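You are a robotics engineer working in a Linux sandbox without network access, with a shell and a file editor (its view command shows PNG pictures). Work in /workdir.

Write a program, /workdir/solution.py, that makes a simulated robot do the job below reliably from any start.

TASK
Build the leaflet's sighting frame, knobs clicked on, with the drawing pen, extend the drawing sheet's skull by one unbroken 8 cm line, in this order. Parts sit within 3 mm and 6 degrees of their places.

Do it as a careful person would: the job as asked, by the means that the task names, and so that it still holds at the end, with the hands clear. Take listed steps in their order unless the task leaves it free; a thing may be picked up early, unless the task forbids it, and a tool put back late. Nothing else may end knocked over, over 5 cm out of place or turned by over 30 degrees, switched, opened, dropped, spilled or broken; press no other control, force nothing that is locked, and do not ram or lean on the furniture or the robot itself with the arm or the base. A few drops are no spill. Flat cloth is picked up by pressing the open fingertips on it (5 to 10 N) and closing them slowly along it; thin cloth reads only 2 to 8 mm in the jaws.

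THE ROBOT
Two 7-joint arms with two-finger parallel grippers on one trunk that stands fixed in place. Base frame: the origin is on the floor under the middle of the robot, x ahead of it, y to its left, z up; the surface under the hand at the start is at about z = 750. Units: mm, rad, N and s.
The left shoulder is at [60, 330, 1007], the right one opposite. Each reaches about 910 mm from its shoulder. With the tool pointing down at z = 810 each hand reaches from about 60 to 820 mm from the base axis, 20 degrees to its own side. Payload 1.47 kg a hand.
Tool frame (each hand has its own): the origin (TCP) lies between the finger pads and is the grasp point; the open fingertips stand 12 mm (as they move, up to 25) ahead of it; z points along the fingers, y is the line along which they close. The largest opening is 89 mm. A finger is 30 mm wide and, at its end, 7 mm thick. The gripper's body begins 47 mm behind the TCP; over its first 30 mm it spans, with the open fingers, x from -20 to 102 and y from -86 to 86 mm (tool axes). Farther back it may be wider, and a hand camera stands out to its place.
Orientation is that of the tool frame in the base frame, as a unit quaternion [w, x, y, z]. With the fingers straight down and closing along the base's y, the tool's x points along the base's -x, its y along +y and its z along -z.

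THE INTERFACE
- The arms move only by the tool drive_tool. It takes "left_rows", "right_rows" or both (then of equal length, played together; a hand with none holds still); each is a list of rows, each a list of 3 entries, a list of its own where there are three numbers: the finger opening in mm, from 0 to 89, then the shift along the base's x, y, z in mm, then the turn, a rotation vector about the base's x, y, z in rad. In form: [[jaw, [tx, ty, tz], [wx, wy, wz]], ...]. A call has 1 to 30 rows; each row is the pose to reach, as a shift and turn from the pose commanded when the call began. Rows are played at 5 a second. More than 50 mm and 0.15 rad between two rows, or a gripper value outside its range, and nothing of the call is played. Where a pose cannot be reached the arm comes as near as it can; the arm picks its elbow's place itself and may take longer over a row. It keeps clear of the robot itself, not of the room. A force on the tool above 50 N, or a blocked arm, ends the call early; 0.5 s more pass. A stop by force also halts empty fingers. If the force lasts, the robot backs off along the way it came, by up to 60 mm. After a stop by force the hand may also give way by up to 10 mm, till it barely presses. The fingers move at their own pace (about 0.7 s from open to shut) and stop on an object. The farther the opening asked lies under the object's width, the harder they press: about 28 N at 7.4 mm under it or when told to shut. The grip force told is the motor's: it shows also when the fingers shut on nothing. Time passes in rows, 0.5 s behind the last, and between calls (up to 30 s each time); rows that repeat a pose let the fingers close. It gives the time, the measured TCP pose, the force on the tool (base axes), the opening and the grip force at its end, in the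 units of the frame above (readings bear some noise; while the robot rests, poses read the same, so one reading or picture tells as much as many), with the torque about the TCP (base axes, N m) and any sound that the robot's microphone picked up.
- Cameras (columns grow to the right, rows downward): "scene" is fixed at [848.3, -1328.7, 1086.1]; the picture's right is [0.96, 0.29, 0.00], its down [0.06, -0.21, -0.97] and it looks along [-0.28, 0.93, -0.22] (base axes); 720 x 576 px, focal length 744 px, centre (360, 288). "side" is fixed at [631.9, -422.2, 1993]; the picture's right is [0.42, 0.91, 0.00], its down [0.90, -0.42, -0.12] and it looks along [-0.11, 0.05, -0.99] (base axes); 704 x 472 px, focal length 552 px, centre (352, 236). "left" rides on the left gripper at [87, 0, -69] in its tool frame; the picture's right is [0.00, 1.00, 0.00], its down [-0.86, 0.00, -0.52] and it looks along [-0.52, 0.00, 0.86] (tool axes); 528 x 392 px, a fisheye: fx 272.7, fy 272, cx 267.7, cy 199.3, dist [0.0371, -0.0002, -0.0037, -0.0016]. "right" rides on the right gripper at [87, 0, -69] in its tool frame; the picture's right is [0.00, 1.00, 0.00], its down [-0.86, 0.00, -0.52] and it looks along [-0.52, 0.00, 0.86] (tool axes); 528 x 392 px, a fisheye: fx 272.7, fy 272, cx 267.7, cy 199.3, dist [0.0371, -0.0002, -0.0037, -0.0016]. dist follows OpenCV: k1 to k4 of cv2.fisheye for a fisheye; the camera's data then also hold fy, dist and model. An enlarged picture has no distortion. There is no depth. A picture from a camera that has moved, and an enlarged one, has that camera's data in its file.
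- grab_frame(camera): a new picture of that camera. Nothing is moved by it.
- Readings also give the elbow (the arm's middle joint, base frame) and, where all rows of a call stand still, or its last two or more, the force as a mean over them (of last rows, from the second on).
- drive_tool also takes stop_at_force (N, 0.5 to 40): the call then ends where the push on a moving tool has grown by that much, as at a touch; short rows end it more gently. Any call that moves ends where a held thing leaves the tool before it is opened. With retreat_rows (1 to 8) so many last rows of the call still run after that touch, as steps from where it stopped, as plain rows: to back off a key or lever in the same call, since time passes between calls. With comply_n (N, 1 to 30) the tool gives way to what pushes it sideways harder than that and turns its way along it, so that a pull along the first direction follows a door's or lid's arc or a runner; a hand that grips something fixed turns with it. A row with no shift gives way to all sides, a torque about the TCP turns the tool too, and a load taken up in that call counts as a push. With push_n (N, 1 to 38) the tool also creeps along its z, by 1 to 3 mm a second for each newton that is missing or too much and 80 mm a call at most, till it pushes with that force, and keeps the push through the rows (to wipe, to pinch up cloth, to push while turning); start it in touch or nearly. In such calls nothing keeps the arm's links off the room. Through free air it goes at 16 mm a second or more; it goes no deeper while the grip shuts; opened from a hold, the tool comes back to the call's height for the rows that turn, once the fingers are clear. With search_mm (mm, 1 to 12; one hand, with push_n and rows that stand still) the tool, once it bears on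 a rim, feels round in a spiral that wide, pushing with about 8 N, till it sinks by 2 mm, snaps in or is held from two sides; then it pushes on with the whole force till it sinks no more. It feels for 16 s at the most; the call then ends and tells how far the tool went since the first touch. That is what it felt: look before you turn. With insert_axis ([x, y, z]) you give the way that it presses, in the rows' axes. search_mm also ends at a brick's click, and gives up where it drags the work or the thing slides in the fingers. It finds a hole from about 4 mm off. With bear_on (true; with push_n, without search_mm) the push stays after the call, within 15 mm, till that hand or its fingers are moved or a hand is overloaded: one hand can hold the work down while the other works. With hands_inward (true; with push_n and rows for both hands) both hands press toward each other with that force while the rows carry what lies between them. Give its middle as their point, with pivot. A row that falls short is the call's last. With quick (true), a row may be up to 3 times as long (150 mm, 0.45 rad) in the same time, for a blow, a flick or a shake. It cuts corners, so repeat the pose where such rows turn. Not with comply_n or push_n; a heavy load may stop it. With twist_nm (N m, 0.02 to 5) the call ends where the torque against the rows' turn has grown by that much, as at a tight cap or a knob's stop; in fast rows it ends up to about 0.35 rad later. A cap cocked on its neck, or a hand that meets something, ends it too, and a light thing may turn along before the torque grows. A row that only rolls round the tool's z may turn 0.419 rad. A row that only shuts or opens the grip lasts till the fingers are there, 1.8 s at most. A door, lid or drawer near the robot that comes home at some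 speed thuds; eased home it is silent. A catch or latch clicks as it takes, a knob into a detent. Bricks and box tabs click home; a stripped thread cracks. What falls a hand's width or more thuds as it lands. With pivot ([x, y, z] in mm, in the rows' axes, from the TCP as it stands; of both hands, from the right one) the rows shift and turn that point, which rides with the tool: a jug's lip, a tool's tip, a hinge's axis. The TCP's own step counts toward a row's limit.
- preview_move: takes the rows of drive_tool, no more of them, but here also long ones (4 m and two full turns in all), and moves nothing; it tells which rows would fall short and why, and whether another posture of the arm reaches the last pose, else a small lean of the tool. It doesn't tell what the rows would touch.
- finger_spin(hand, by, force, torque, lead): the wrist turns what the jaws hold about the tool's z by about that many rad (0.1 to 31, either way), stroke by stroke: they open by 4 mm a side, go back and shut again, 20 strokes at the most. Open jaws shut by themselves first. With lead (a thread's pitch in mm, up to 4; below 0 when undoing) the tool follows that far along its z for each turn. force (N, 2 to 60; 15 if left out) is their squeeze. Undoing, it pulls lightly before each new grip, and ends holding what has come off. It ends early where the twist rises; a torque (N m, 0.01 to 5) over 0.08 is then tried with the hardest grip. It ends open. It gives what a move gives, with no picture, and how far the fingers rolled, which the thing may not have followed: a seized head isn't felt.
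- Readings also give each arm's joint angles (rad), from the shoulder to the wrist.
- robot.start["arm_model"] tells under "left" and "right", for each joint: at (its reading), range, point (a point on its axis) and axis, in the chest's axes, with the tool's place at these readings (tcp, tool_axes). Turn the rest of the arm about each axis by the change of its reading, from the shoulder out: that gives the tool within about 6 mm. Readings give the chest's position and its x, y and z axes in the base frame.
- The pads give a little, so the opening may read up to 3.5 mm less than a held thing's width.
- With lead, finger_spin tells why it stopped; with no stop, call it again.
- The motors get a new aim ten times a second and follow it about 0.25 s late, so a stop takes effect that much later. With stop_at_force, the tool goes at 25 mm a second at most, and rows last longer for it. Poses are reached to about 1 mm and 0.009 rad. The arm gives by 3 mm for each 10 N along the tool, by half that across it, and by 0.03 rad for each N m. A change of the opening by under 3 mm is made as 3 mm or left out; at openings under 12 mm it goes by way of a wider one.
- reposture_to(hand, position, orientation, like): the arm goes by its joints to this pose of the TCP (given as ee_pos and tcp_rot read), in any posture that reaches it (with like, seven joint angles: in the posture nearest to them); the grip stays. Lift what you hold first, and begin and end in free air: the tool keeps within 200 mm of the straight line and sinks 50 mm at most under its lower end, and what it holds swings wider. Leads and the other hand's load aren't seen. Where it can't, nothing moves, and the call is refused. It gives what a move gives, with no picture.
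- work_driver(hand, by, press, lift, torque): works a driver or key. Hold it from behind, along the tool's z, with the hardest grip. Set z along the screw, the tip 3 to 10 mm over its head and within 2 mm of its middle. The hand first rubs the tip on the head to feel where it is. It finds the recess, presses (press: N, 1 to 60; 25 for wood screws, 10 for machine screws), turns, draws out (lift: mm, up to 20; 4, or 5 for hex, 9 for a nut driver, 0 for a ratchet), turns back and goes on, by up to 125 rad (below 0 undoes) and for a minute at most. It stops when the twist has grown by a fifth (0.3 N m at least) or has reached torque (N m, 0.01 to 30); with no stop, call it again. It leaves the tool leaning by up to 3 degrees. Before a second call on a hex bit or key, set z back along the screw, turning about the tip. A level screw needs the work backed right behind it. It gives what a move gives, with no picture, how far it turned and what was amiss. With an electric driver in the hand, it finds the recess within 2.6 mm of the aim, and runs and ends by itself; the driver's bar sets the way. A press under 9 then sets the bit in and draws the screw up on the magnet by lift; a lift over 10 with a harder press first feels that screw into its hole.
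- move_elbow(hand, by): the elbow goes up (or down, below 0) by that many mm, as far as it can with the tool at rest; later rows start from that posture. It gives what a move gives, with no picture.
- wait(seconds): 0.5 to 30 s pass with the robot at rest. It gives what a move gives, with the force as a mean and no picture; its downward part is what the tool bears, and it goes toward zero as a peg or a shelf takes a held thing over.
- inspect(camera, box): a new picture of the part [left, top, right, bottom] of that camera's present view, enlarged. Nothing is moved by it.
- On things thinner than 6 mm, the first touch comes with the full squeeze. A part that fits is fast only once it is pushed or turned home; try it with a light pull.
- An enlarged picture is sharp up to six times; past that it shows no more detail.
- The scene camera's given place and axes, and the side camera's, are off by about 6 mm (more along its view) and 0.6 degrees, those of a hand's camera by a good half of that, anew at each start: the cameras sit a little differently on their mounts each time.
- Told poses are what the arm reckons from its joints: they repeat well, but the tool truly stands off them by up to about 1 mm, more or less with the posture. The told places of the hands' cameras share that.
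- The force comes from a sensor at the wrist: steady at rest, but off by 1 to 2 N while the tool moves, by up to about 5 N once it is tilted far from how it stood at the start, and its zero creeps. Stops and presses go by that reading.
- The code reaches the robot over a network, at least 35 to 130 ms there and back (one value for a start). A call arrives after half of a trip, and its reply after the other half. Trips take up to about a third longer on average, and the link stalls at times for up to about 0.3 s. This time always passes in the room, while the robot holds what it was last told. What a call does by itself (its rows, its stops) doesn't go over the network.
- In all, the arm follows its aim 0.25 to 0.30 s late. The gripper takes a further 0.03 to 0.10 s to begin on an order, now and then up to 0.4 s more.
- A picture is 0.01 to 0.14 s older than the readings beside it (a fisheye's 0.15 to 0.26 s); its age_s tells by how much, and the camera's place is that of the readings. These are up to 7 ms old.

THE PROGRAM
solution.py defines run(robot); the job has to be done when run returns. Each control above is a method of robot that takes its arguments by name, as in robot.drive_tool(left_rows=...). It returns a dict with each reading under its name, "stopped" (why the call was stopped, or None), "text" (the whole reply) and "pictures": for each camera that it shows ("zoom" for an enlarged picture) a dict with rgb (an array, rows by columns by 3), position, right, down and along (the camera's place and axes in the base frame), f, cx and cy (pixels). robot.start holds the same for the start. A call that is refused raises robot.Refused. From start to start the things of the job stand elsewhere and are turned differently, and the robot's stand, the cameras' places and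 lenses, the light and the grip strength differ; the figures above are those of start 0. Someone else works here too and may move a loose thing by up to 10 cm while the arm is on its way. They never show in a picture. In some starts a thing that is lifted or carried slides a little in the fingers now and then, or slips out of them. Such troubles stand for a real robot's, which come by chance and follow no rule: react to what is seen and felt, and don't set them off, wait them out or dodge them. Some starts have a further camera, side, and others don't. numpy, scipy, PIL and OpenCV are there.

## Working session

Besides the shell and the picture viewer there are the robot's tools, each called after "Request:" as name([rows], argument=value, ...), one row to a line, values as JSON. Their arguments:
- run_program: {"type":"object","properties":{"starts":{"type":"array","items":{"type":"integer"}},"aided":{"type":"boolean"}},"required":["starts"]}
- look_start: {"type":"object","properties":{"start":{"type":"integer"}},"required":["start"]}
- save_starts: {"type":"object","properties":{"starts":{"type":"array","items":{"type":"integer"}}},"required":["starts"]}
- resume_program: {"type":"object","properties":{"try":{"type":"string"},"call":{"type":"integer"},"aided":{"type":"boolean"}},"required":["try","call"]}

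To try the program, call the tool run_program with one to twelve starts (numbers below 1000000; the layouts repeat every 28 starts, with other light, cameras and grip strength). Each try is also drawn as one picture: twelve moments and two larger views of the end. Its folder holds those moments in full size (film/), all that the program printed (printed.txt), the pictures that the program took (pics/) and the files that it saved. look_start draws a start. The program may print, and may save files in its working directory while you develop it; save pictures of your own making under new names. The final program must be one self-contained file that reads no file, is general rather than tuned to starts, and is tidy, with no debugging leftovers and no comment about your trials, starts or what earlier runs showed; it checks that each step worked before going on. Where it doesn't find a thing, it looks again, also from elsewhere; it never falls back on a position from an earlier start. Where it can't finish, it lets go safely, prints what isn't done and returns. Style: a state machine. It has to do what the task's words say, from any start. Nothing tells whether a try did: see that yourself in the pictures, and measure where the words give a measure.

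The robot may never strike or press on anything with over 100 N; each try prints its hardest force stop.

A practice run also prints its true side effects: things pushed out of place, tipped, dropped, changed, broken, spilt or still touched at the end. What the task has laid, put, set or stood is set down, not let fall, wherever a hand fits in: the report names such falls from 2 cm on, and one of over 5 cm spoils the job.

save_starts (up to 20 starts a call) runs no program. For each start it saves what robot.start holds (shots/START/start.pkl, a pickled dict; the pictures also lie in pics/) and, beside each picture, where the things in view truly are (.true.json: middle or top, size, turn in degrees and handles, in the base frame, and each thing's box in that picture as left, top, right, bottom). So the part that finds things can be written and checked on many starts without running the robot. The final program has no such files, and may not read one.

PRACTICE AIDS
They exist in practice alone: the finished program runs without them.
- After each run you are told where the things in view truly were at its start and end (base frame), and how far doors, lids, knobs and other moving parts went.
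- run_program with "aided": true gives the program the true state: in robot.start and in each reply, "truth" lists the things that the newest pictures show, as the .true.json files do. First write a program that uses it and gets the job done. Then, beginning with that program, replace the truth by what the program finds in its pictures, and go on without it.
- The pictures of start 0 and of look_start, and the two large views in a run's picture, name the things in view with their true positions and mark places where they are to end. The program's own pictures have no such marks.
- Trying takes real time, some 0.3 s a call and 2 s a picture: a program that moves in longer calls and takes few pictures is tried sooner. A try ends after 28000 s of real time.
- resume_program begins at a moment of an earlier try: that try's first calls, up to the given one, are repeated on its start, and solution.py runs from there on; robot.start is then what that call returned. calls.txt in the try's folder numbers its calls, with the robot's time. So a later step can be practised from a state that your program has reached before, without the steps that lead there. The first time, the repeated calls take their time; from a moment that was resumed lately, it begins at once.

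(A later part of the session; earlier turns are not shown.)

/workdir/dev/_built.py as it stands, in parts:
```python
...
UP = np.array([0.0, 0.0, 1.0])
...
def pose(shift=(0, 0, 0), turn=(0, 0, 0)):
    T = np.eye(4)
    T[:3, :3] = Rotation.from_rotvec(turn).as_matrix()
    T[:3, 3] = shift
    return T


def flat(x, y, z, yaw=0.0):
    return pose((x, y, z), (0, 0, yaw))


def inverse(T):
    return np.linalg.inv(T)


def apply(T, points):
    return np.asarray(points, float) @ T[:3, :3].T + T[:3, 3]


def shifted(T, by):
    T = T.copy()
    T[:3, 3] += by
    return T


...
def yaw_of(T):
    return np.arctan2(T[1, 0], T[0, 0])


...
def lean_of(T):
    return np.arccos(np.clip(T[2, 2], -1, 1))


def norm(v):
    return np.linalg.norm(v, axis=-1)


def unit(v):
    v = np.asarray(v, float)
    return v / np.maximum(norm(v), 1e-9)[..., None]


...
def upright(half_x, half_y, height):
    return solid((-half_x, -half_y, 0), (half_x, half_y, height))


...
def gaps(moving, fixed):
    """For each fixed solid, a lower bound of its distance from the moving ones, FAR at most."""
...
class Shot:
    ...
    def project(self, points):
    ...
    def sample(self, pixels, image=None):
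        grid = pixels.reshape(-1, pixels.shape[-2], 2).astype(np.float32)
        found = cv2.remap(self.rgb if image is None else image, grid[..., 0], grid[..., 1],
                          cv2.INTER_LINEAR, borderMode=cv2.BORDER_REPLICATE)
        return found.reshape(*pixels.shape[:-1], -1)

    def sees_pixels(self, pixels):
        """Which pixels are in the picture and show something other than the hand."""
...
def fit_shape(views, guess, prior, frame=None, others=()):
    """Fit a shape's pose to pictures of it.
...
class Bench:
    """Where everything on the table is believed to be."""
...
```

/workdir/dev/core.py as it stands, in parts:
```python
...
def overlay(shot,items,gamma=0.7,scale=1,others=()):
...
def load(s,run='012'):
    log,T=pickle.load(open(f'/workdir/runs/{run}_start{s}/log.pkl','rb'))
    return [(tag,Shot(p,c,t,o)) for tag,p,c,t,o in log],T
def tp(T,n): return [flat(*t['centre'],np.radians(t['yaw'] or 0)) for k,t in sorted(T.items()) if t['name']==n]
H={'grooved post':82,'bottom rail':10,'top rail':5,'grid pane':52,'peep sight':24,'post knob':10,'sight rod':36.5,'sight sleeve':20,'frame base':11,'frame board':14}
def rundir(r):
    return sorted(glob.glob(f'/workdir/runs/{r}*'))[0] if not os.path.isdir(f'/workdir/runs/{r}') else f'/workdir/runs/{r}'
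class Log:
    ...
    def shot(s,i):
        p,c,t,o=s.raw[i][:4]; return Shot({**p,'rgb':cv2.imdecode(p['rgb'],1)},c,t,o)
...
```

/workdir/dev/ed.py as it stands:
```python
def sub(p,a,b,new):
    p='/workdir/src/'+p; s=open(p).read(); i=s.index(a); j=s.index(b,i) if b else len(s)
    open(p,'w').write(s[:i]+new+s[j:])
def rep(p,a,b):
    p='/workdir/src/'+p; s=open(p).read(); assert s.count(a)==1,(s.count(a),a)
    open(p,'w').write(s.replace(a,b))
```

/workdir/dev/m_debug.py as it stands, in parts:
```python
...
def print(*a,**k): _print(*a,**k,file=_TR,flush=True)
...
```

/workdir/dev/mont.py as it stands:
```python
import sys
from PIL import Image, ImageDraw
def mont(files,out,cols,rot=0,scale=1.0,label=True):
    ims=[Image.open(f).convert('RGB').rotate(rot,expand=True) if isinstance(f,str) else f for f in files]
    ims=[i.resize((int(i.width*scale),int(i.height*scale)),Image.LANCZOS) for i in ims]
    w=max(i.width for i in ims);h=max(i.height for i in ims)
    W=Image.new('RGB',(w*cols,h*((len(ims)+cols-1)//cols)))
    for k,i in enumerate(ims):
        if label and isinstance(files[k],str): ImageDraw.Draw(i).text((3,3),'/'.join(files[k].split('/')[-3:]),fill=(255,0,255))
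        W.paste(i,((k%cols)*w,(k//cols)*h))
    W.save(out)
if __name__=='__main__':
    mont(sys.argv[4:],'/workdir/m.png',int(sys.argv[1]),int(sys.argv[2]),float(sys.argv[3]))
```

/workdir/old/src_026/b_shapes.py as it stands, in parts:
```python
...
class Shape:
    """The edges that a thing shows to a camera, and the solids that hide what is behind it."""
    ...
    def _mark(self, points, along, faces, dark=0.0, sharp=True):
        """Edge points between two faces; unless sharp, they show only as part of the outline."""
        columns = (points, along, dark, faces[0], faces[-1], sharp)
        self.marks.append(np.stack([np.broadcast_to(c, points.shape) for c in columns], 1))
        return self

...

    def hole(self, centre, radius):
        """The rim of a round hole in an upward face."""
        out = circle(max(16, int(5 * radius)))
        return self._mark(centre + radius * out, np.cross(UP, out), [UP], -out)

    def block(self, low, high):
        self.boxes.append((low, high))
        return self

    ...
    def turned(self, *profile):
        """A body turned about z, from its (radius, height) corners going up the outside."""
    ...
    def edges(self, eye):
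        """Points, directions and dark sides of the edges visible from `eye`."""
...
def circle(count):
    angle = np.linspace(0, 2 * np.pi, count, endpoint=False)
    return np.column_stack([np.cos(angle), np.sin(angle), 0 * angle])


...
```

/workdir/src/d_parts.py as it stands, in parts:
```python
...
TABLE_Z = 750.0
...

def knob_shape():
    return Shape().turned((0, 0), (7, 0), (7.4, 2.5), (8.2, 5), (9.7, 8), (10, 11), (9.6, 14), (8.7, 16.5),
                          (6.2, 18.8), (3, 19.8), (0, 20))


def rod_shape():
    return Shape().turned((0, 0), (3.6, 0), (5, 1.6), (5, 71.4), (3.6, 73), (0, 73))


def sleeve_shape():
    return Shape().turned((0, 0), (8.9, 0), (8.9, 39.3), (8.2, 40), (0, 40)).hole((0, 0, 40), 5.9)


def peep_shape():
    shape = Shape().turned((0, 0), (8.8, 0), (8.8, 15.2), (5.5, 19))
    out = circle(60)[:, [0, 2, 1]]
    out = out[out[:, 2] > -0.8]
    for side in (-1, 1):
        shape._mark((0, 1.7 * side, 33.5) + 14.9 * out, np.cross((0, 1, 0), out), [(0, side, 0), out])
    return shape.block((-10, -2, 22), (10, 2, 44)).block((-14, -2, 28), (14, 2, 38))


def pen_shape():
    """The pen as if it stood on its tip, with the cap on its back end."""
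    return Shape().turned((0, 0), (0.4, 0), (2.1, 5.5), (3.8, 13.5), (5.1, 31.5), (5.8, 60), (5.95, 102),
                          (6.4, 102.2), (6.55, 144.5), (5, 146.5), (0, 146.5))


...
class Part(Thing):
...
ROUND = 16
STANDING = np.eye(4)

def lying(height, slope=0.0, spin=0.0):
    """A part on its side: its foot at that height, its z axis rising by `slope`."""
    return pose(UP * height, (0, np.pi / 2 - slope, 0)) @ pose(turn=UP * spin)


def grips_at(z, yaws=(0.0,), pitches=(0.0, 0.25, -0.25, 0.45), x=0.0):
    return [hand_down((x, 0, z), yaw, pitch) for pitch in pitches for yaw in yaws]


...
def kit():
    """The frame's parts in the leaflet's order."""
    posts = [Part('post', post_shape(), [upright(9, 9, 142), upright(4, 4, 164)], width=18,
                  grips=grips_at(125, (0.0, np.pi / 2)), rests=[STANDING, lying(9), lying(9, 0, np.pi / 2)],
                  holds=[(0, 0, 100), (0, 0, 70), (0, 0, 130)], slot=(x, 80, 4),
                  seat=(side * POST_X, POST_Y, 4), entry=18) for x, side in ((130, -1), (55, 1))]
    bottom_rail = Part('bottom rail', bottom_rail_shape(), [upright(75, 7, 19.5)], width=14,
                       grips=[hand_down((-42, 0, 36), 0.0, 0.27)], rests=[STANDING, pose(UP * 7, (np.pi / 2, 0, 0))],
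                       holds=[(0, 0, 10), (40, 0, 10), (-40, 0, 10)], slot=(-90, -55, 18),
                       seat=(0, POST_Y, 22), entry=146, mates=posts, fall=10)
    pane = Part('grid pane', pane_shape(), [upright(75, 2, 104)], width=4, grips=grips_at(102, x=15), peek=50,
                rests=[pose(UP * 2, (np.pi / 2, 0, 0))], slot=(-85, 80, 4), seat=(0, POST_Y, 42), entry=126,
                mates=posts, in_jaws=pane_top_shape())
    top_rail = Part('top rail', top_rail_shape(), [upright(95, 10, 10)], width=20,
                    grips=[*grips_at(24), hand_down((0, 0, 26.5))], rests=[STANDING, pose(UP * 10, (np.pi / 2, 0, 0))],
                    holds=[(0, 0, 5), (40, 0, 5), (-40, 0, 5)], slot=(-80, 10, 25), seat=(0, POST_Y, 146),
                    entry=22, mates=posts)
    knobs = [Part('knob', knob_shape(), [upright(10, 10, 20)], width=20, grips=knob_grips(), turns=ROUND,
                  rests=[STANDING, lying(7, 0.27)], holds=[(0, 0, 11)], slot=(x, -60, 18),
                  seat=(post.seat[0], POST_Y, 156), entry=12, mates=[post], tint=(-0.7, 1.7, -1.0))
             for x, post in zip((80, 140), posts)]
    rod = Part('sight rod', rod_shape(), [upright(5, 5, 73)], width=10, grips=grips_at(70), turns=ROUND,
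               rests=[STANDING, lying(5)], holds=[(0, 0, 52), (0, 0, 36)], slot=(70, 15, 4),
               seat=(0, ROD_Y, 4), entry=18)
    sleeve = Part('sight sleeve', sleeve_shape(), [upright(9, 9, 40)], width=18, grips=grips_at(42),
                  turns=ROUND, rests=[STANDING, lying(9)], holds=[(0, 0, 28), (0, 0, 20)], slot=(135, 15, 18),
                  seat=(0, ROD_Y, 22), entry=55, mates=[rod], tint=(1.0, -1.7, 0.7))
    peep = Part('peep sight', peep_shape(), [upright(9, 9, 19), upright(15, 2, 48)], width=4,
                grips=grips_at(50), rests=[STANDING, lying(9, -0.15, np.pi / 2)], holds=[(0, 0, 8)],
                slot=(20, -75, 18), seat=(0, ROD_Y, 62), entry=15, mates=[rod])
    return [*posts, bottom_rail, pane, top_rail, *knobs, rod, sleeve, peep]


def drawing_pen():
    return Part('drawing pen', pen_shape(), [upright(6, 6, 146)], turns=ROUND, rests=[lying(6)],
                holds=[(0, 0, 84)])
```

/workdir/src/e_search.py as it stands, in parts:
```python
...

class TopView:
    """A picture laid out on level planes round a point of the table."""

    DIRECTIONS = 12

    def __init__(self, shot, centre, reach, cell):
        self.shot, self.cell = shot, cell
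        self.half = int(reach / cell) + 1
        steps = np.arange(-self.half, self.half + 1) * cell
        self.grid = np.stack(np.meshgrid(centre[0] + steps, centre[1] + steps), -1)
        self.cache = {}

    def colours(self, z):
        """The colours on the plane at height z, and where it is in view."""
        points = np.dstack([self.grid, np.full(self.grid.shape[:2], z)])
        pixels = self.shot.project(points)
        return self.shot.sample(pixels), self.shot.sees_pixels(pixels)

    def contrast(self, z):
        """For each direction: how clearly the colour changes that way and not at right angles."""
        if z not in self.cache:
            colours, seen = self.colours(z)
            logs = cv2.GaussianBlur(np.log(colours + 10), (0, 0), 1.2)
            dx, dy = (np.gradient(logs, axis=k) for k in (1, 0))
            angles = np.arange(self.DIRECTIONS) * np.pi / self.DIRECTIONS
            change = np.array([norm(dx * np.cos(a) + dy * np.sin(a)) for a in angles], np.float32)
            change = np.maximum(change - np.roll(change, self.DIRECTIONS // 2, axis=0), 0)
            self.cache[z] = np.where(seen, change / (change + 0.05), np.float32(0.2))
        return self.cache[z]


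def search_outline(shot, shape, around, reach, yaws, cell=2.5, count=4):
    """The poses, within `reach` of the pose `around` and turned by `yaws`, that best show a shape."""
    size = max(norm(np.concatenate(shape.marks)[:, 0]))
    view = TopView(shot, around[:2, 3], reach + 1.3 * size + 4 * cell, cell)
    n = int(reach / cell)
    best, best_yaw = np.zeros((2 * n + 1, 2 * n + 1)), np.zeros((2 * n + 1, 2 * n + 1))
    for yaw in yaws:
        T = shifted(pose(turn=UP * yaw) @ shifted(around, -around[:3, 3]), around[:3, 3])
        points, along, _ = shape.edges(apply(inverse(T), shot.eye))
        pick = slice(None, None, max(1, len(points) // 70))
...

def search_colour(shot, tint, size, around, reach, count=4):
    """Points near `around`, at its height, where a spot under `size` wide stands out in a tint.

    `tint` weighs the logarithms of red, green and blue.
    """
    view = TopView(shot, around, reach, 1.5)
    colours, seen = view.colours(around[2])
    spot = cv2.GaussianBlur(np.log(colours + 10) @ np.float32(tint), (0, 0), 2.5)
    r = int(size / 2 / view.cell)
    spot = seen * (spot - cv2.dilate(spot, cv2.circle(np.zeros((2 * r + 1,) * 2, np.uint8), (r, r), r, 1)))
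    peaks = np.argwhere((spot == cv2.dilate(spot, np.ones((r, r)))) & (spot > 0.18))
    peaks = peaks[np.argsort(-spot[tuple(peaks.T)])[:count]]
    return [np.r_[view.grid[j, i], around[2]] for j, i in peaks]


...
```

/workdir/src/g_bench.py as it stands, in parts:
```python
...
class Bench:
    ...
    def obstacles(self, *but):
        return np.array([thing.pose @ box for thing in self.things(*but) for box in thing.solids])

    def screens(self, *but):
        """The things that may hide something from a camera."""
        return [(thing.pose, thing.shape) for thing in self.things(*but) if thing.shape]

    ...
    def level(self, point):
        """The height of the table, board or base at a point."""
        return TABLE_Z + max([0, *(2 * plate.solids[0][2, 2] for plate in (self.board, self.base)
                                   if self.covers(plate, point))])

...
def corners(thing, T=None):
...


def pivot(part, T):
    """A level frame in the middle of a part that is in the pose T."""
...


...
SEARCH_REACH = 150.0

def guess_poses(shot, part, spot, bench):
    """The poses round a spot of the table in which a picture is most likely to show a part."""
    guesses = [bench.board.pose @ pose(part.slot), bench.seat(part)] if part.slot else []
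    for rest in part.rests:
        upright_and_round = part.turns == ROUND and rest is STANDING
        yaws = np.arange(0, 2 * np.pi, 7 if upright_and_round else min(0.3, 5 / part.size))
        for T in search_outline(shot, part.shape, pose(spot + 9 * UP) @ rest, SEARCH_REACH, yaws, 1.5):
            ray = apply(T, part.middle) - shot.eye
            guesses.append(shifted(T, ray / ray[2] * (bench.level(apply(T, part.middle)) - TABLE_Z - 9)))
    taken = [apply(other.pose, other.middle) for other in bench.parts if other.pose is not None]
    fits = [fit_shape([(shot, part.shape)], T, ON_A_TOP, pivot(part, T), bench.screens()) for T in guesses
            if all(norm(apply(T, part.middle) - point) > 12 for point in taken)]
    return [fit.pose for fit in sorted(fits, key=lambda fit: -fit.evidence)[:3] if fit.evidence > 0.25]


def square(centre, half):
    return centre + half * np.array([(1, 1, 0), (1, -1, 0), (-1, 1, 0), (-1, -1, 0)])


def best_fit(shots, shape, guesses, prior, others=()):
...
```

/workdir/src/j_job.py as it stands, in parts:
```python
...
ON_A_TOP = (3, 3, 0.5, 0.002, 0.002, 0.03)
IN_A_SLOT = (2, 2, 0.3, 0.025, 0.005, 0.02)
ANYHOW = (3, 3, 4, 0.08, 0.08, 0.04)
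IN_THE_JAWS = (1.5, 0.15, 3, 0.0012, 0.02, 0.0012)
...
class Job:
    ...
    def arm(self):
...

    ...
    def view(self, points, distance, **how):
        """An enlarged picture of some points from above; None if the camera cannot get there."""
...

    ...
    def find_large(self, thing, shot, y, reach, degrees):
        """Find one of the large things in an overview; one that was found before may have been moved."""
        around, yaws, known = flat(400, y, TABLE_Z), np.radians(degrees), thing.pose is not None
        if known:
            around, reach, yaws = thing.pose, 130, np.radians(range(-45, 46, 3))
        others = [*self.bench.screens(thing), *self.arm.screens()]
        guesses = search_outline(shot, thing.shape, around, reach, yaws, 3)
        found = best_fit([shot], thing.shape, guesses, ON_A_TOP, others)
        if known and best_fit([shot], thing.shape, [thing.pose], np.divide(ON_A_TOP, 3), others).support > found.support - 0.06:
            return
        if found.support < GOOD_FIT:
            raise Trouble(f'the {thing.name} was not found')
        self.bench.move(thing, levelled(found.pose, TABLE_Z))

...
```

View /workdir/m.png

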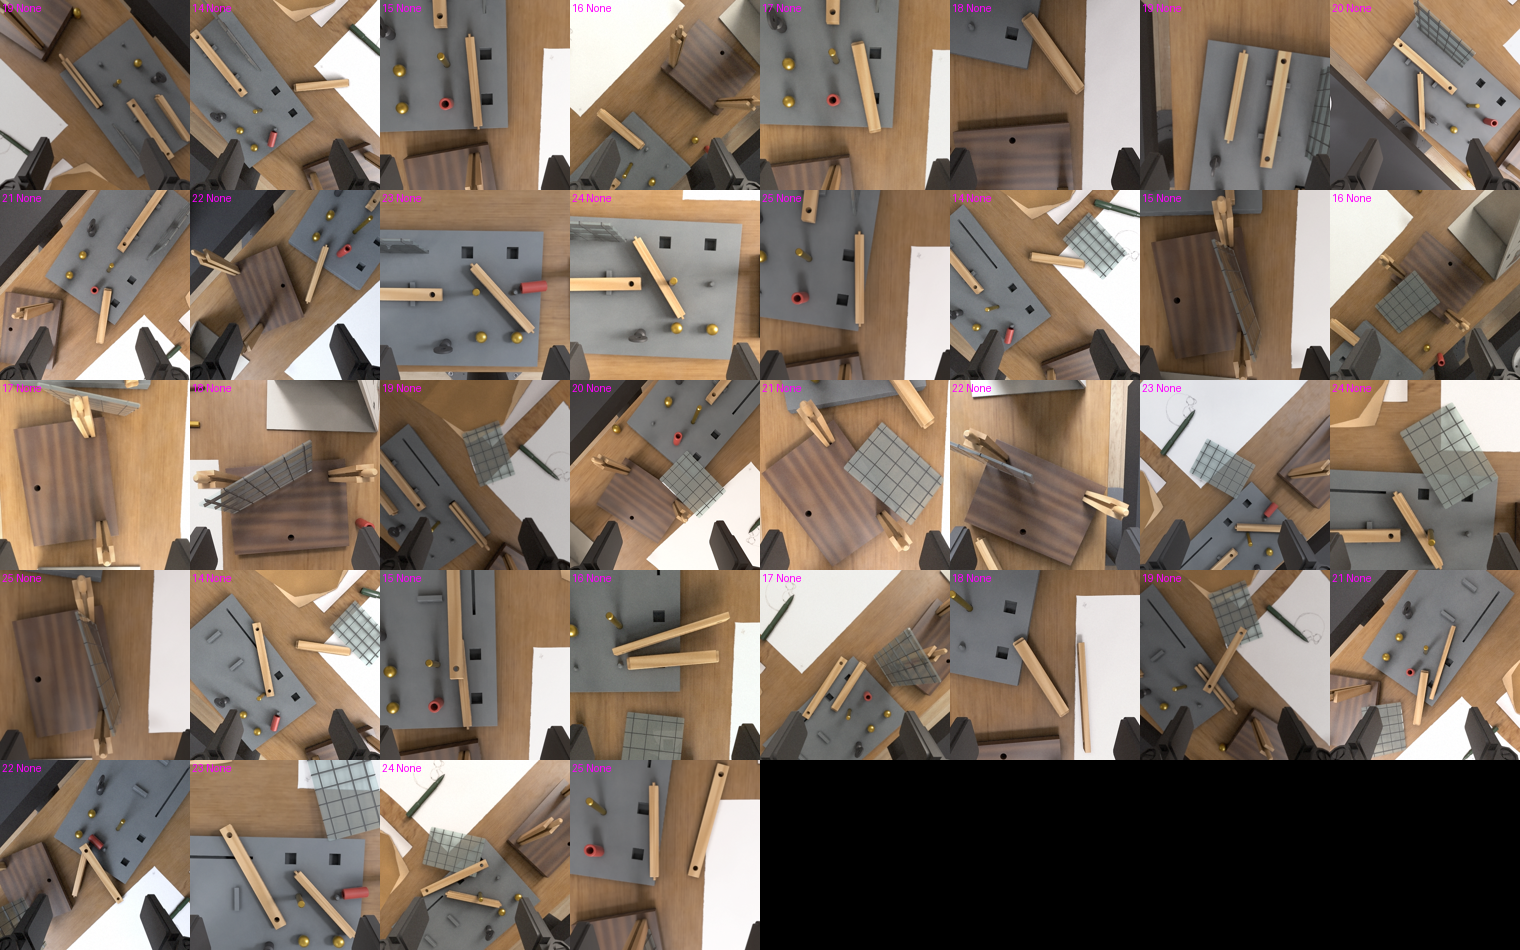

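View /workdir/m1.png

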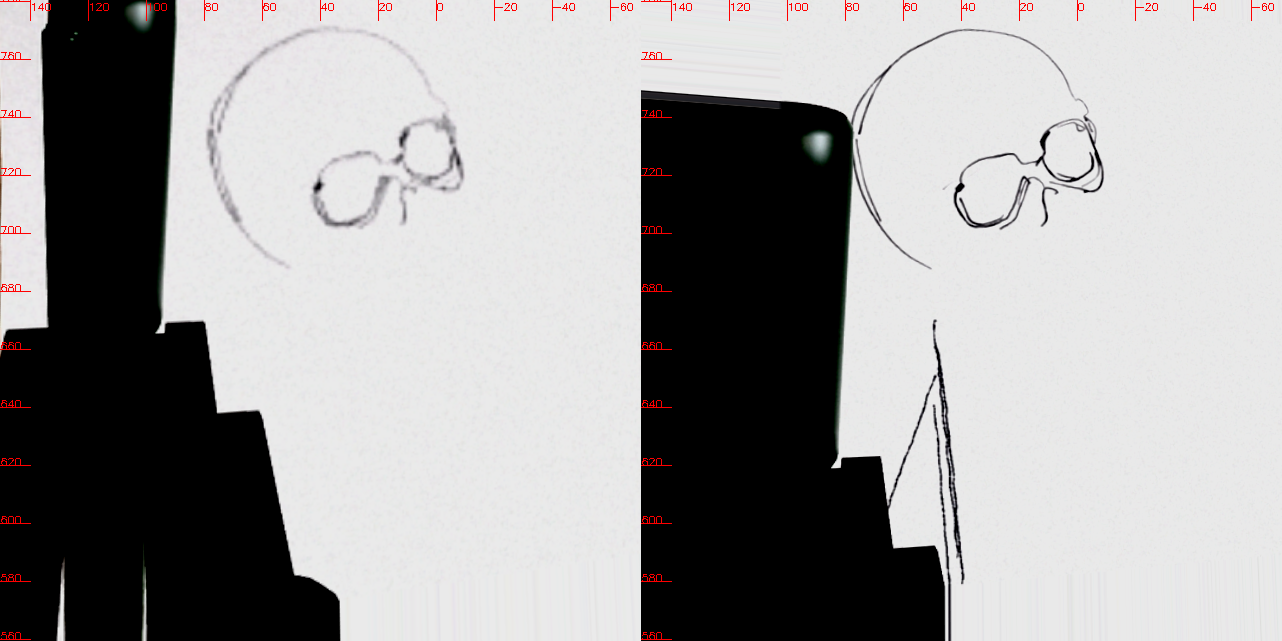

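```bash
cd /workdir; export OMP_NUM_THREADS=1 OPENBLAS_NUM_THREADS=1; cat > dev/ds.py <<'EOF'
exec(open('/workdir/dev/core.py').read())
TN={'post':'grooved post','knob':'post knob'}
def samples(starts=range(14,26),run='027'):
    for s in starts:
        r=f'{run}_start{s}'; L=Log(r); prev=[]
        for rec in pickle.load(open(rundir(r)+'/rec.pkl','rb')):
            rec['run']=r; rec['s']=s; rec['L']=L
            b=rec['bench']=Bench(); d=pickle.loads(L.d['snaps'][rec['snap']][-1]); 
            for t,v in zip([b.board,b.base,b.leaflet,*b.parts],d['things']): vars(t).update(v)
            p=rec['P']=b.parts[rec['part']]; p.pose=None
            known=[apply(o.pose,o.middle) for o in b.parts if o.name==p.name and o.pose is not None]+[np.array(t['centre']) for n,t in prev if n==p.name]
            c=[t for t in rec['all'] if t['name']==TN.get(p.name,p.name) and all(norm(t['centre']-k)>8 for k in known)]
            rec['truth']=min(c,key=lambda t:norm((t['centre']-rec['near'])[:2])) if c else None
            rec['prev']=[np.array(t['centre']) for n,t in prev]
            if rec['truth']: prev.append((p.name,rec['truth']))
            yield rec
def shot_of(rec,k):
    i=rec['ids'].get(k); return None if i is None else rec['L'].shot(i)
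NAMES=[p.name for p in Bench().parts]
EOF
python - <<'E'
exec(open('/workdir/dev/ds.py').read())
S=list(samples())
for name in dict.fromkeys(NAMES):
    print(name,' '.join(f"{r['s']}:"+(f"t{r['truth']['tilt']},z{r['truth']['centre'][2]:.0f},d{norm(np.subtract(r['truth']['centre'],r['near'])[:2]):.0f}" if r['truth'] else '-') for r in S if NAMES[r['part']]==name))
def crop(r,k='A',half=42):
    sh=shot_of(r,k); c=np.array(r['truth']['centre']); u,v=sh.project(c); h=half*sh.picture['f']/norm(c-sh.eye)
    im=overlay(sh,[],.75,1).crop((int(u-h),int(v-h),int(u+h),int(v+h))).resize((150,150),Image.BICUBIC); ImageDraw.Draw(im).text((2,2),f"{r['s']} {r['truth']['tilt']}",fill=(255,0,255)); return im
S2=sorted([r for r in S if NAMES[r['part']] not in('grid pane','bottom rail','top rail','post') and r['truth']],key=lambda r:NAMES[r['part']])
mont([crop(r) for r in S2],'/workdir/m.png',10)
E
```

```text
post 19:t90,z777,d68
bottom rail 14:t90,z757,d110 15:t0,z778,d27 16:t90,z775,d136 17:t90,z775,d27 18:t97,z768,d74 19:t0,z778,d3 20:t0,z778,d11 21:t90,z775,d66 22:t170,z772,d91 23:t0,z778,d47 24:t180,z778,d19 25:t0,z778,d14
grid pane 14:t98,z759,d184 15:t13,z823,d14 16:t88,z768,d58 17:t90,z823,d103 18:t18,z822,d30 19:t90,z752,d87 20:t87,z772,d74 21:t78,z766,d71 22:t6,z824,d91 23:t92,z761,d56 24:t95,z765,d57 25:t13,z823,d10
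top rail 14:t0,z773,d64 15:t9,z788,d86 16:t90,z778,d56 17:t180,z773,d93 18:t90,z760,d82 19:t168,z779,d43 21:t90,z778,d51 22:t166,z778,d40 23:t0,z773,d59 24:t7,z779,d68 25:t1,z755,d94
knob 14:t85,z777,d51 14:t85,z759,d58 15:t84,z777,d52 15:t85,z781,d49 16:t84,z777,d51 16:t0,z778,d161 17:t0,z778,d1 17:t84,z777,d130 18:t0,z56,d196 18:t84,z9,d174 19:t85,z777,d75 19:t84,z759,d38 20:t0,z778,d87 20:t85,z9,d893 21:t0,z778,d0 21:t0,z760,d37 22:t84,z777,d120 22:t0,z782,d25 23:t180,z778,d32 24:t0,z778,d2 24:t0,z763,d116 25:t0,z778,d1 25:t180,z760,d28
sight rod 14:t15,z797,d9 15:t90,z773,d50 16:t90,z773,d9 17:t0,z790,d0 18:t0,z790,d108 19:t90,z755,d181 20:t90,z755,d101 21:t0,z790,d1 22:t90,z773,d19 23:t90,z773,d58 24:t90,z773,d41 25:t90,z773,d34
sight sleeve 15:t0,z792,d88 16:t90,z759,d65 17:t90,z777,d161 18:t0,z792,d68 19:t0,z770,d94 20:t90,z777,d28 21:t90,z759,d119 24:t90,z781,d15 25:t0,z792,d91
peep sight 14:t102,z758,d123 15:t99,z780,d56 16:t137,z770,d213 17:t0,z796,d1 18:t0,z796,d0 19:t102,z776,d31 20:t102,z758,d109 21:t0,z792,d1 22:t102,z758,d70 23:t0,z792,d2 24:t102,z758,d85 25:t0,z796,d2
drawing pen 
```

View /workdir/m.png

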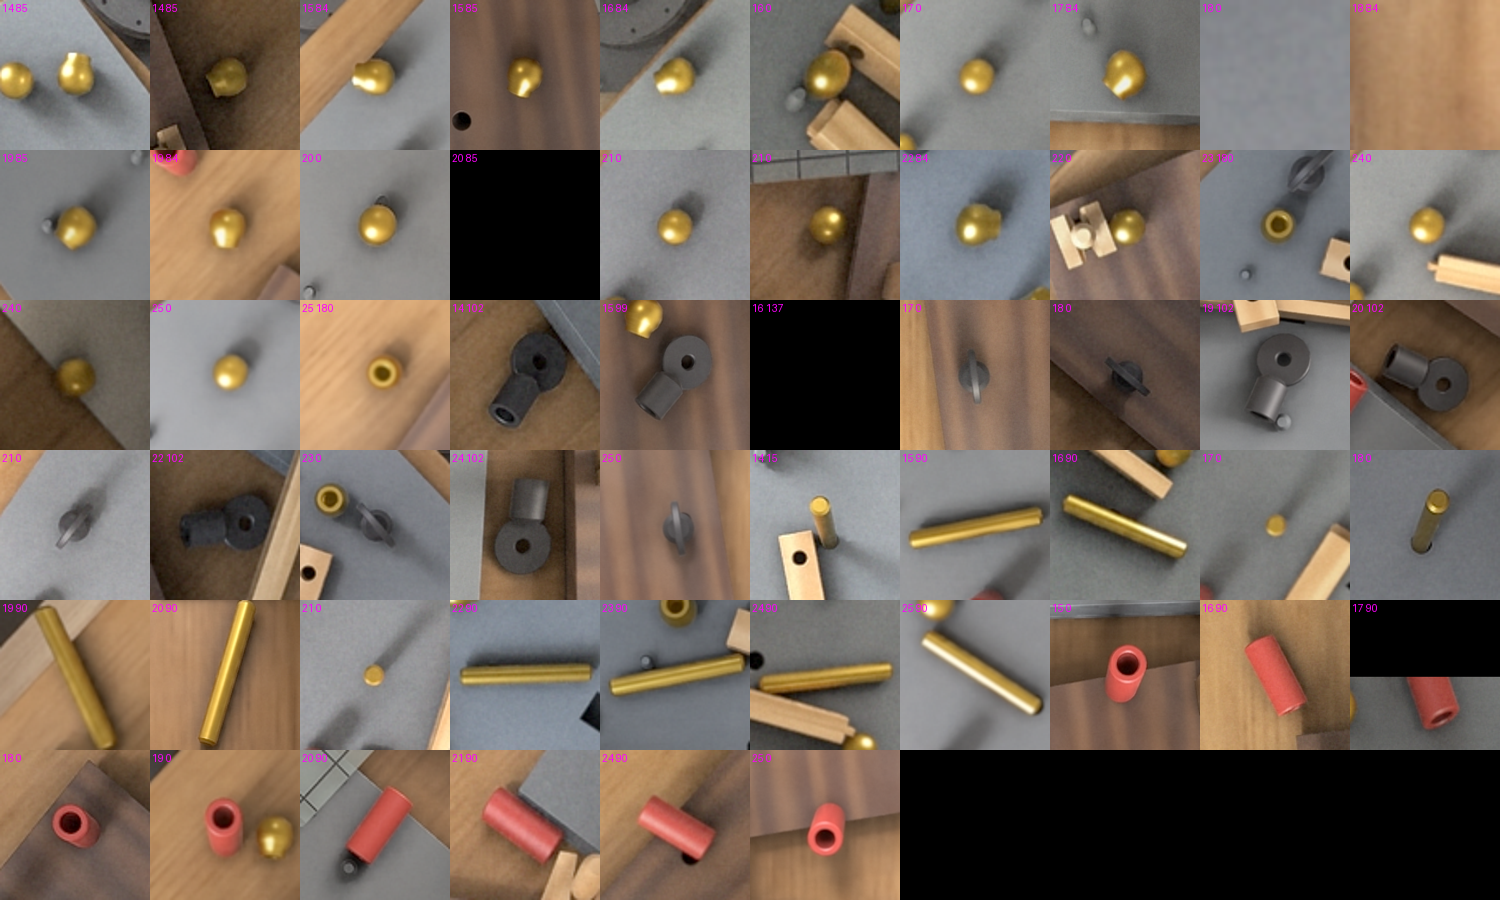

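```bash
cd /workdir; export OMP_NUM_THREADS=1 OPENBLAS_NUM_THREADS=1
cat > /tmp/e1.py <<'EOF'
exec(open('/workdir/dev/ed.py').read())
sub('e_search.py','class TopView','def search_colour','''class TopView:
    """A picture laid out on level planes round a point of the table."""

    def __init__(self, shot, centre, reach, cell):
        self.shot, self.cell = shot, cell
        self.half = int(reach / cell) + 1
        steps = np.arange(-self.half, self.half + 1) * cell
        self.grid = np.stack(np.meshgrid(centre[0] + steps, centre[1] + steps), -1)

    def colours(self, z):
        """The colours on the plane at height z, and where it is in view."""
        points = np.dstack([self.grid, np.full(self.grid.shape[:2], z)])
        pixels = self.shot.project(points)
        return self.shot.sample(pixels), self.shot.sees_pixels(pixels)


class OutlineSearch(TopView):
    """Slides a shape's outline over a picture, up to `reach` from a point of the table."""

    DIRECTIONS = 12

    def __init__(self, shot, shape, centre, reach, cell):
        size = max(norm(np.concatenate(shape.marks)[:, 0]))
        super().__init__(shot, centre, reach + 1.3 * size + 8 * cell, cell)
        self.shape, self.centre, self.steps = shape, centre, int(reach / cell)
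        self.contrasts = {}

    def contrast(self, z):
        """For each direction: how clearly the colour changes that way and not at right angles."""
        if z not in self.contrasts:
            colours, seen = self.colours(z)
            logs = cv2.GaussianBlur(np.log(colours + 10), (0, 0), 1.2)
            dx, dy = (np.gradient(logs, axis=k) for k in (1, 0))
            xx, xy, yy = (dx * dx).sum(2), (dx * dy).sum(2), (dy * dy).sum(2)
            change = np.array([np.sqrt(np.abs(x * x * xx + 2 * x * y * xy + y * y * yy))
                               for x, y, _ in circle(2 * self.DIRECTIONS)[:self.DIRECTIONS].tolist()])
            change = np.maximum(change - np.roll(change, self.DIRECTIONS // 2, axis=0), 0)
            self.contrasts[z] = np.where(seen, change / (change + 0.05), np.float32(0.2))
        return self.contrasts[z]

    def scores(self, T, rows, columns):
        """How well the picture shows the shape when its pose T is shifted by these many cells."""
        middle = self.cell * np.array([columns.mean(), rows.mean(), 0])
        eye = self.shot.eye - middle
        points, along, _ = self.shape.edges(apply(inverse(T), eye))
        pick = slice(None, None, max(1, len(points) // 60))
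        points, along = apply(T, points[pick]), along[pick] @ T[:3, :3].T
        ray, levels = points - eye, np.round(points[:, 2] / 4) * 4
        spots = points + ray * ((levels - points[:, 2]) / ray[:, 2])[:, None]
        across = np.cross(along, ray)
        turns = np.rint(np.arctan2(across[:, 1], across[:, 0]) / np.pi * self.DIRECTIONS).astype(int)
        firsts = np.rint((spots - self.centre)[:, :2] / self.cell).astype(int) + self.half + (columns[0], rows[0])
        return sum(self.contrast(z)[k % self.DIRECTIONS, j:j + len(rows), i:i + len(columns)]
                   for z, k, (i, j) in zip(levels, turns, firsts)) / len(points)

    def best(self, rest, yaws, count, tiles=1):
        """The best poses, with their scores, for a shape that rests as in `rest` on the centre's level.

        A tall shape looks different across the picture and needs more than one tile.
        """
        poses = [flat(*self.centre, yaw) @ rest for yaw in yaws]
        bands = np.array_split(np.arange(-self.steps, self.steps + 1), tiles)
        scores = np.array([np.block([[self.scores(T, rows, columns) for columns in bands] for rows in bands])
                           for T in poses])
        top = scores.max(0)
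        peaks = np.argwhere(top == cv2.dilate(top, np.ones((9, 9))))
        return [(top[j, i], shifted(poses[scores[:, j, i].argmax()], [*(np.array([i, j]) - self.steps) * self.cell, 0]))
                for j, i in peaks[np.argsort(-top[tuple(peaks.T)])[:count]]]


''')
sub('j_job.py',"        around, yaws, known = flat(400, y","        if known and best_fit",'''        centre, yaws, known = np.array([400, y, TABLE_Z]), np.radians(degrees), thing.pose is not None
        if known:
            centre, reach, yaws = thing.pose[:3, 3], 130, yaw_of(thing.pose) + np.radians(range(-45, 46, 3))
        others = [*self.bench.screens(thing), *self.arm.screens()]
        guesses = [T for _, T in OutlineSearch(shot, thing.shape, centre, reach, 3).best(STANDING, yaws, 4)]
        found = best_fit([shot], thing.shape, guesses, ON_A_TOP, others)
''')
rep('b_shapes.py','''    def hole(self, centre, radius):
        """The rim of a round hole in an upward face."""
        out = circle(max(16, int(5 * radius)))
        return self._mark(centre + radius * out, np.cross(UP, out), [UP], -out)
''','''    def hole(self, centre, radius, face=UP):
        """The rim of a round hole in a face."""
        out = np.roll(circle(max(16, int(5 * radius))), 1 + np.abs(face).argmax(), axis=1)
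        return self._mark(centre + radius * out, np.cross(face, out), [face], -out)
''')
sub('d_parts.py','def knob_shape','def pen_shape','''def knob_shape():
    return Shape().turned((0, 0), (7, 0), (7.4, 2.5), (8.2, 5), (9.7, 8), (10, 11), (9.6, 14), (8.7, 16.5),
                          (6.2, 18.8), (3, 19.8), (0, 20)).hole((0, 0, 0), 4.4, -UP)


def rod_shape():
    return Shape().turned((0, 0), (3.6, 0), (5, 1.6), (5, 71.4), (3.6, 73), (0, 73))


def sleeve_shape():
    shape = Shape().turned((0, 0), (8.9, 0), (8.9, 39.3), (8.2, 40), (0, 40))
    return shape.hole((0, 0, 40), 5.9).hole((0, 0, 0), 5.9, -UP)


def peep_shape():
    shape = Shape().turned((0, 0), (8.8, 0), (8.8, 15.2), (5.5, 19))
    out = circle(60)[:, [0, 2, 1]]
    out = out[out[:, 2] > -0.8]
    for side in (-1, 1):
        shape._mark((0, 1.7 * side, 33.5) + 14.9 * out, np.cross((0, 1, 0), out), [(0, side, 0), out])
        shape.hole((0, 2 * side, 33.5), 3.5, np.array([0, side, 0]))
    return shape.block((-10, -2, 22), (10, 2, 44)).block((-14, -2, 28), (14, 2, 38))


''')
sub('d_parts.py','def lying(','def grips_at','''def tipped(tilts, spin=0.0):
    """A part spun about its z axis, then tipped over by each of the tilts, in degrees."""
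    return [pose(turn=(0, np.radians(tilt), 0)) @ pose(turn=UP * np.radians(spin)) for tilt in tilts]


def rolled(rolls, slope=0.0):
    """A part rolled about its x axis by each of the angles, with that axis sloping; in degrees."""
    return [pose(turn=(0, np.radians(slope), 0)) @ pose(turn=(np.radians(roll), 0, 0)) for roll in rolls]


''')
s=open('/workdir/src/d_parts.py').read()
for a,b in (('rests=[STANDING, lying(9), lying(9, 0, np.pi / 2)]','rests=[*tipped((90, 0, 20, 50, 78, 102, 130, 160)), *tipped((90, 78, 102), 90)]'),
  ('rests=[STANDING, pose(UP * 7, (np.pi / 2, 0, 0))]','rests=rail_rests'),
  ('rests=[pose(UP * 2, (np.pi / 2, 0, 0))]','rests=[*rolled((90, 76, 58, 38, 18, 0)), *rolled((90, 0), 12)]'),
  ('rests=[STANDING, pose(UP * 10, (np.pi / 2, 0, 0))]','rests=rail_rests'),
  ('rests=[STANDING, lying(7, 0.27)]','rests=tipped((85, 0, 180))'),
  ('rests=[STANDING, lying(5)]','rests=tipped((90, 0, 20, 45, 70))'),
  ('rests=[STANDING, lying(9)]','rests=tipped((90, 0, 30, 60))'),
  ('rests=[STANDING, lying(9, -0.15, np.pi / 2)]','rests=[*tipped((102, 0, 70, 135), 90), *tipped((80,))]'),
  ('rests=[lying(6)]','rests=tipped((90, 78, 102))'),
  ("    posts = [Part(","    rail_rests = [T for slope in (0, 12, 35, 60) for T in rolled((0, 90), slope)] + rolled((45,))\n    posts = [Part(")):
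    assert a in s,a
    s=s.replace(a,b)
open('/workdir/src/d_parts.py','w').write(s)
sub('g_bench.py','def guess_poses','def square','''def set_on(part, T, point):
    """A part, turned as in the pose T, with its middle over a point and its lowest corner level with it."""
    return shifted(T, point - [*apply(T, part.middle)[:2], corners(part, T)[:, 2].min()])


def outline_guesses(shot, part, spot, bench):
    """Poses round a spot of the table in which a picture may show a part, the likeliest first."""
    search, found = OutlineSearch(shot, part.shape, spot + 9 * UP, SEARCH_REACH, 1.5), []
    for rest in part.rests:
        rest = set_on(part, rest, 0 * UP)
        top = corners(part, rest)[:, 2].max()
        step = 7 if part.turns == ROUND and abs(rest[2, 2]) > 0.99 else min(0.3, 5 / part.size)
        for score, T in search.best(rest, np.arange(0, 2 * np.pi, step), 4, 1 if top < 35 else 3):
            ray = apply(T, part.middle) - shot.eye
            floor = min(map(bench.level, corners(part, T)))
            found.append((score, shifted(T, ray / ray[2] * (floor - TABLE_Z - 9))))
    return [T for _, T in sorted(found, key=lambda guess: -guess[0])]


def fit_loose(shots, part, T, bench):
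    """Fit a part that may rest anyhow, from a guess that is least sure along the first picture's view."""
    middle = apply(T, part.middle)
    back = unit(shots[0].eye - middle)
    frame = pose(middle, np.pi * unit(UP + back))
    others = bench.screens(bench.board, bench.base)
    return fit_shape([(shot, part.shape) for shot in shots], T, ANYHOW, frame, others)


def guess_poses(shots, part, spot, bench):
    """The poses round a spot of the table in which two pictures are most likely to show a part."""
    fits = [fit_loose(order, part, T, bench) for order in (shots, shots[::-1])
            for T in outline_guesses(order[0], part, spot, bench)[:16]]
    fits = [fit for fit in fits if gaps(pivot(part, fit.pose) @ upright(1, 1, 1), bench.obstacles()).min() > 0]
    return sorted(fits, key=lambda fit: -fit.evidence)


''')
rep('j_job.py','ANYHOW = (3, 3, 4, 0.08, 0.08, 0.04)','ANYHOW = (2.5, 2.5, 8, 0.1, 0.1, 0.05)')
EOF
python /tmp/e1.py
cat > dev/evs.py <<'EOF'
# evs.py part-indices... : evaluate guess_poses on the drop set
exec(open('/workdir/dev/ds.py').read())
import time as _t
want=set(map(int,sys.argv[2].split(','))); out={}
for r in samples():
    if r['part'] not in want or not r['truth'] or r['truth']['centre'][2]<700: continue
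    shots=[shot_of(r,k) for k in 'AB']; P=r['P']; c=np.array(r['truth']['centre']); t0=_t.time()
    if None in shots: print(r['s'],P.name,'no view'); continue
    fits=guess_poses(shots,P,r['near'],r['bench'])
    if P.name=='knob': fits=[f for f in fits if all(norm(apply(f.pose,P.middle)-q)>8 for q in r['prev'])]
    err=[norm(apply(f.pose,P.middle)-c) for f in fits]; ok=[i for i,e in enumerate(err) if e<6]; bad=[i for i,e in enumerate(err) if e>15]
    tl=lambda f:round(np.degrees(lean_of(f.pose)))
    print(r['s'],P.name,'t',r['truth']['tilt'],'d%.0f'%np.abs(c-r['near'])[:2].max(),'|',(f"rank {ok[0]} ev {fits[ok[0]].evidence:.2f} s {fits[ok[0]].support:.2f} err {err[ok[0]]:.1f} tilt {tl(fits[ok[0]])}" if ok else f'MISS nearest {min(err):.0f}'),'| false %.2f'%(fits[bad[0]].evidence if bad else 0),'%.0fs'%(_t.time()-t0),flush=True)
    out[(r['s'],r['part'])]=fits[:8]
pickle.dump({k:[(f.pose,f.support,f.in_view) for f in v] for k,v in out.items()},open(f'/tmp/evs_{sys.argv[1]}.pkl','wb'))
EOF
(timeout 560 python dev/evs.py a 0,2,5,6,8 > /tmp/a.txt 2>&1 &) ; timeout 560 python dev/evs.py b 3,7,9 > /tmp/b.txt 2>&1; sleep 5; sort -k2,3 -s /tmp/a.txt /tmp/b.txt
```

```text
14 bottom rail t 90 d104 | rank 0 ev 0.73 s 0.73 err 3.4 tilt 92 | false 0.60 14s
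15 bottom rail t 0 d27 | rank 0 ev 0.74 s 0.74 err 1.9 tilt 2 | false 0.46 15s
16 bottom rail t 90 d132 | rank 0 ev 0.78 s 0.78 err 1.3 tilt 87 | false 0.55 14s
17 bottom rail t 90 d20 | rank 0 ev 0.75 s 0.75 err 2.0 tilt 96 | false 0.42 14s
18 bottom rail t 97 d73 | rank 0 ev 0.68 s 0.70 err 0.9 tilt 85 | false 0.36 15s
19 bottom rail t 0 d3 | rank 0 ev 0.81 s 0.81 err 1.0 tilt 0 | false 0.49 15s
20 bottom rail t 0 d10 | rank 0 ev 0.82 s 0.82 err 0.5 tilt 2 | false 0.59 15s
21 bottom rail t 90 d60 | rank 0 ev 0.81 s 0.81 err 2.0 tilt 92 | false 0.50 15s
22 bottom rail t 170 d87 | rank 0 ev 0.80 s 0.80 err 2.2 tilt 12 | false 0.53 14s
23 bottom rail t 0 d45 | rank 0 ev 0.78 s 0.78 err 0.6 tilt 1 | false 0.49 14s
24 bottom rail t 180 d17 | rank 0 ev 0.75 s 0.75 err 0.7 tilt 1 | false 0.47 14s
25 bottom rail t 0 d14 | rank 0 ev 0.76 s 0.76 err 2.2 tilt 7 | false 0.44 14s
14 grid pane t 98 d184 | MISS nearest 72 | false 0.41 18s
15 grid pane t 13 d10 | MISS nearest 11 | false 0.31 18s
16 grid pane t 88 d56 | rank 0 ev 0.67 s 0.67 err 1.0 tilt 88 | false 0.42 18s
17 grid pane t 90 d103 | MISS nearest 31 | false 0.31 18s
18 grid pane t 18 d29 | MISS nearest 22 | false 0.53 18s
19 grid pane t 90 d82 | rank 0 ev 0.62 s 0.62 err 2.6 tilt 89 | false 0.45 19s
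20 grid pane t 87 d55 | rank 0 ev 0.76 s 0.76 err 0.6 tilt 87 | false 0.59 18s
21 grid pane t 78 d70 | rank 0 ev 0.73 s 0.73 err 1.6 tilt 77 | false 0.59 18s
22 grid pane t 6 d87 | rank 3 ev 0.27 s 0.34 err 3.5 tilt 3 | false 0.32 17s
23 grid pane t 92 d56 | rank 0 ev 0.74 s 0.74 err 0.9 tilt 92 | false 0.58 18s
24 grid pane t 95 d41 | rank 0 ev 0.74 s 0.74 err 0.9 tilt 95 | false 0.58 18s
25 grid pane t 13 d8 | rank 0 ev 0.37 s 0.37 err 5.7 tilt 2 | false 0.31 18s
22 knob no view
14 knob t 85 d39 | rank 1 ev 0.62 s 0.62 err 3.0 tilt 5 | false 0.64 2s
14 knob t 85 d58 | rank 0 ev 0.55 s 0.55 err 0.5 tilt 84 | false 0.41 1s
15 knob t 84 d43 | rank 0 ev 0.57 s 0.57 err 5.7 tilt 76 | false 0.44 2s
15 knob t 85 d41 | rank 0 ev 0.51 s 0.51 err 3.8 tilt 80 | false 0.25 1s
16 knob t 84 d39 | rank 2 ev 0.66 s 0.66 err 2.6 tilt 3 | false 0.69 2s
16 knob t 0 d160 | MISS nearest 23 | false 0.47 1s
17 knob t 0 d0 | rank 3 ev 0.51 s 0.51 err 1.6 tilt 2 | false 0.61 2s
17 knob t 84 d116 | rank 3 ev 0.49 s 0.49 err 4.8 tilt 98 | false 0.61 2s
19 knob t 85 d69 | rank 2 ev 0.61 s 0.61 err 3.9 tilt 4 | false 0.73 2s
19 knob t 84 d33 | rank 0 ev 0.61 s 0.61 err 1.7 tilt 89 | false 0.51 1s
20 knob t 0 d83 | rank 3 ev 0.54 s 0.54 err 1.7 tilt 5 | false 0.61 2s
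21 knob t 0 d0 | rank 0 ev 0.59 s 0.59 err 2.1 tilt 6 | false 0.48 1s
21 knob t 0 d35 | rank 3 ev 0.45 s 0.45 err 4.3 tilt 84 | false 0.48 1s
22 knob t 84 d118 | rank 1 ev 0.61 s 0.61 err 0.9 tilt 80 | false 0.66 2s
23 knob t 180 d32 | rank 0 ev 0.71 s 0.71 err 1.4 tilt 177 | false 0.70 1s
24 knob t 0 d1 | rank 5 ev 0.57 s 0.57 err 0.7 tilt 4 | false 0.69 2s
24 knob t 0 d90 | rank 1 ev 0.43 s 0.43 err 2.5 tilt 176 | false 0.33 2s
25 knob t 0 d1 | rank 3 ev 0.57 s 0.57 err 3.4 tilt 6 | false 0.63 2s
25 knob t 180 d21 | rank 0 ev 0.55 s 0.55 err 3.4 tilt 2 | false 0.50 1s
14 peep sight t 102 d123 | rank 0 ev 0.48 s 0.68 err 3.1 tilt 80 | false 0.44 4s
15 peep sight t 99 d56 | rank 0 ev 0.53 s 0.53 err 0.3 tilt 98 | false 0.47 5s
16 peep sight t 137 d212 | MISS nearest 156 | false 0.33 4s
17 peep sight t 0 d1 | rank 0 ev 0.58 s 0.58 err 1.1 tilt 0 | false 0.47 5s
18 peep sight t 0 d0 | MISS nearest 79 | false 0.47 5s
19 peep sight t 102 d30 | rank 3 ev 0.47 s 0.47 err 3.9 tilt 100 | false 0.59 5s
20 peep sight t 102 d78 | rank 0 ev 0.56 s 0.56 err 1.3 tilt 100 | false 0.56 5s
21 peep sight t 0 d1 | rank 0 ev 0.60 s 0.60 err 1.8 tilt 0 | false 0.55 5s
22 peep sight t 102 d68 | rank 1 ev 0.45 s 0.45 err 2.2 tilt 100 | false 0.45 4s
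23 peep sight t 0 d2 | rank 0 ev 0.62 s 0.62 err 0.6 tilt 1 | false 0.50 5s
24 peep sight t 102 d70 | rank 3 ev 0.49 s 0.49 err 2.8 tilt 100 | false 0.59 5s
25 peep sight t 0 d1 | MISS nearest 7 | false 0.38 5s
14 sight rod t 15 d7 | rank 0 ev 0.68 s 0.68 err 2.7 tilt 17 | false 0.61 5s
15 sight rod t 90 d38 | rank 0 ev 0.70 s 0.70 err 1.9 tilt 91 | false 0.62 5s
16 sight rod t 90 d8 | rank 0 ev 0.77 s 0.77 err 0.5 tilt 93 | false 0.76 5s
17 sight rod t 0 d0 | rank 0 ev 0.68 s 0.68 err 2.9 tilt 4 | false 0.62 5s
18 sight rod t 0 d100 | rank 4 ev 0.67 s 0.67 err 1.2 tilt 2 | false 0.74 5s
19 sight rod t 90 d131 | rank 1 ev 0.65 s 0.65 err 0.9 tilt 91 | false 0.73 4s
20 sight rod t 90 d100 | rank 2 ev 0.55 s 0.55 err 6.0 tilt 72 | false 0.70 4s
21 sight rod t 0 d1 | rank 5 ev 0.71 s 0.71 err 2.6 tilt 4 | false 0.76 5s
22 sight rod t 90 d14 | rank 0 ev 0.76 s 0.76 err 2.8 tilt 91 | false 0.62 5s
23 sight rod t 90 d58 | rank 2 ev 0.65 s 0.65 err 4.1 tilt 90 | false 0.67 5s
24 sight rod t 90 d35 | rank 0 ev 0.74 s 0.74 err 2.8 tilt 81 | false 0.64 5s
25 sight rod t 90 d33 | rank 0 ev 0.74 s 0.74 err 4.7 tilt 86 | false 0.61 5s
15 sight sleeve t 0 d84 | rank 0 ev 0.74 s 0.74 err 2.2 tilt 2 | false 0.50 4s
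16 sight sleeve t 90 d58 | rank 0 ev 0.75 s 0.75 err 0.3 tilt 87 | false 0.60 4s
17 sight sleeve t 90 d155 | MISS nearest 38 | false 0.46 4s
18 sight sleeve t 0 d66 | rank 0 ev 0.75 s 0.75 err 2.1 tilt 1 | false 0.50 4s
19 sight sleeve t 0 d74 | rank 0 ev 0.60 s 0.60 err 1.8 tilt 2 | false 0.48 4s
20 sight sleeve t 90 d27 | rank 0 ev 0.69 s 0.69 err 1.1 tilt 90 | false 0.65 5s
21 sight sleeve t 90 d98 | rank 0 ev 0.62 s 0.62 err 2.6 tilt 94 | false 0.61 4s
24 sight sleeve t 90 d13 | rank 0 ev 0.72 s 0.72 err 0.5 tilt 92 | false 0.43 4s
25 sight sleeve t 0 d89 | MISS nearest 11 | false 0.44 4s
```

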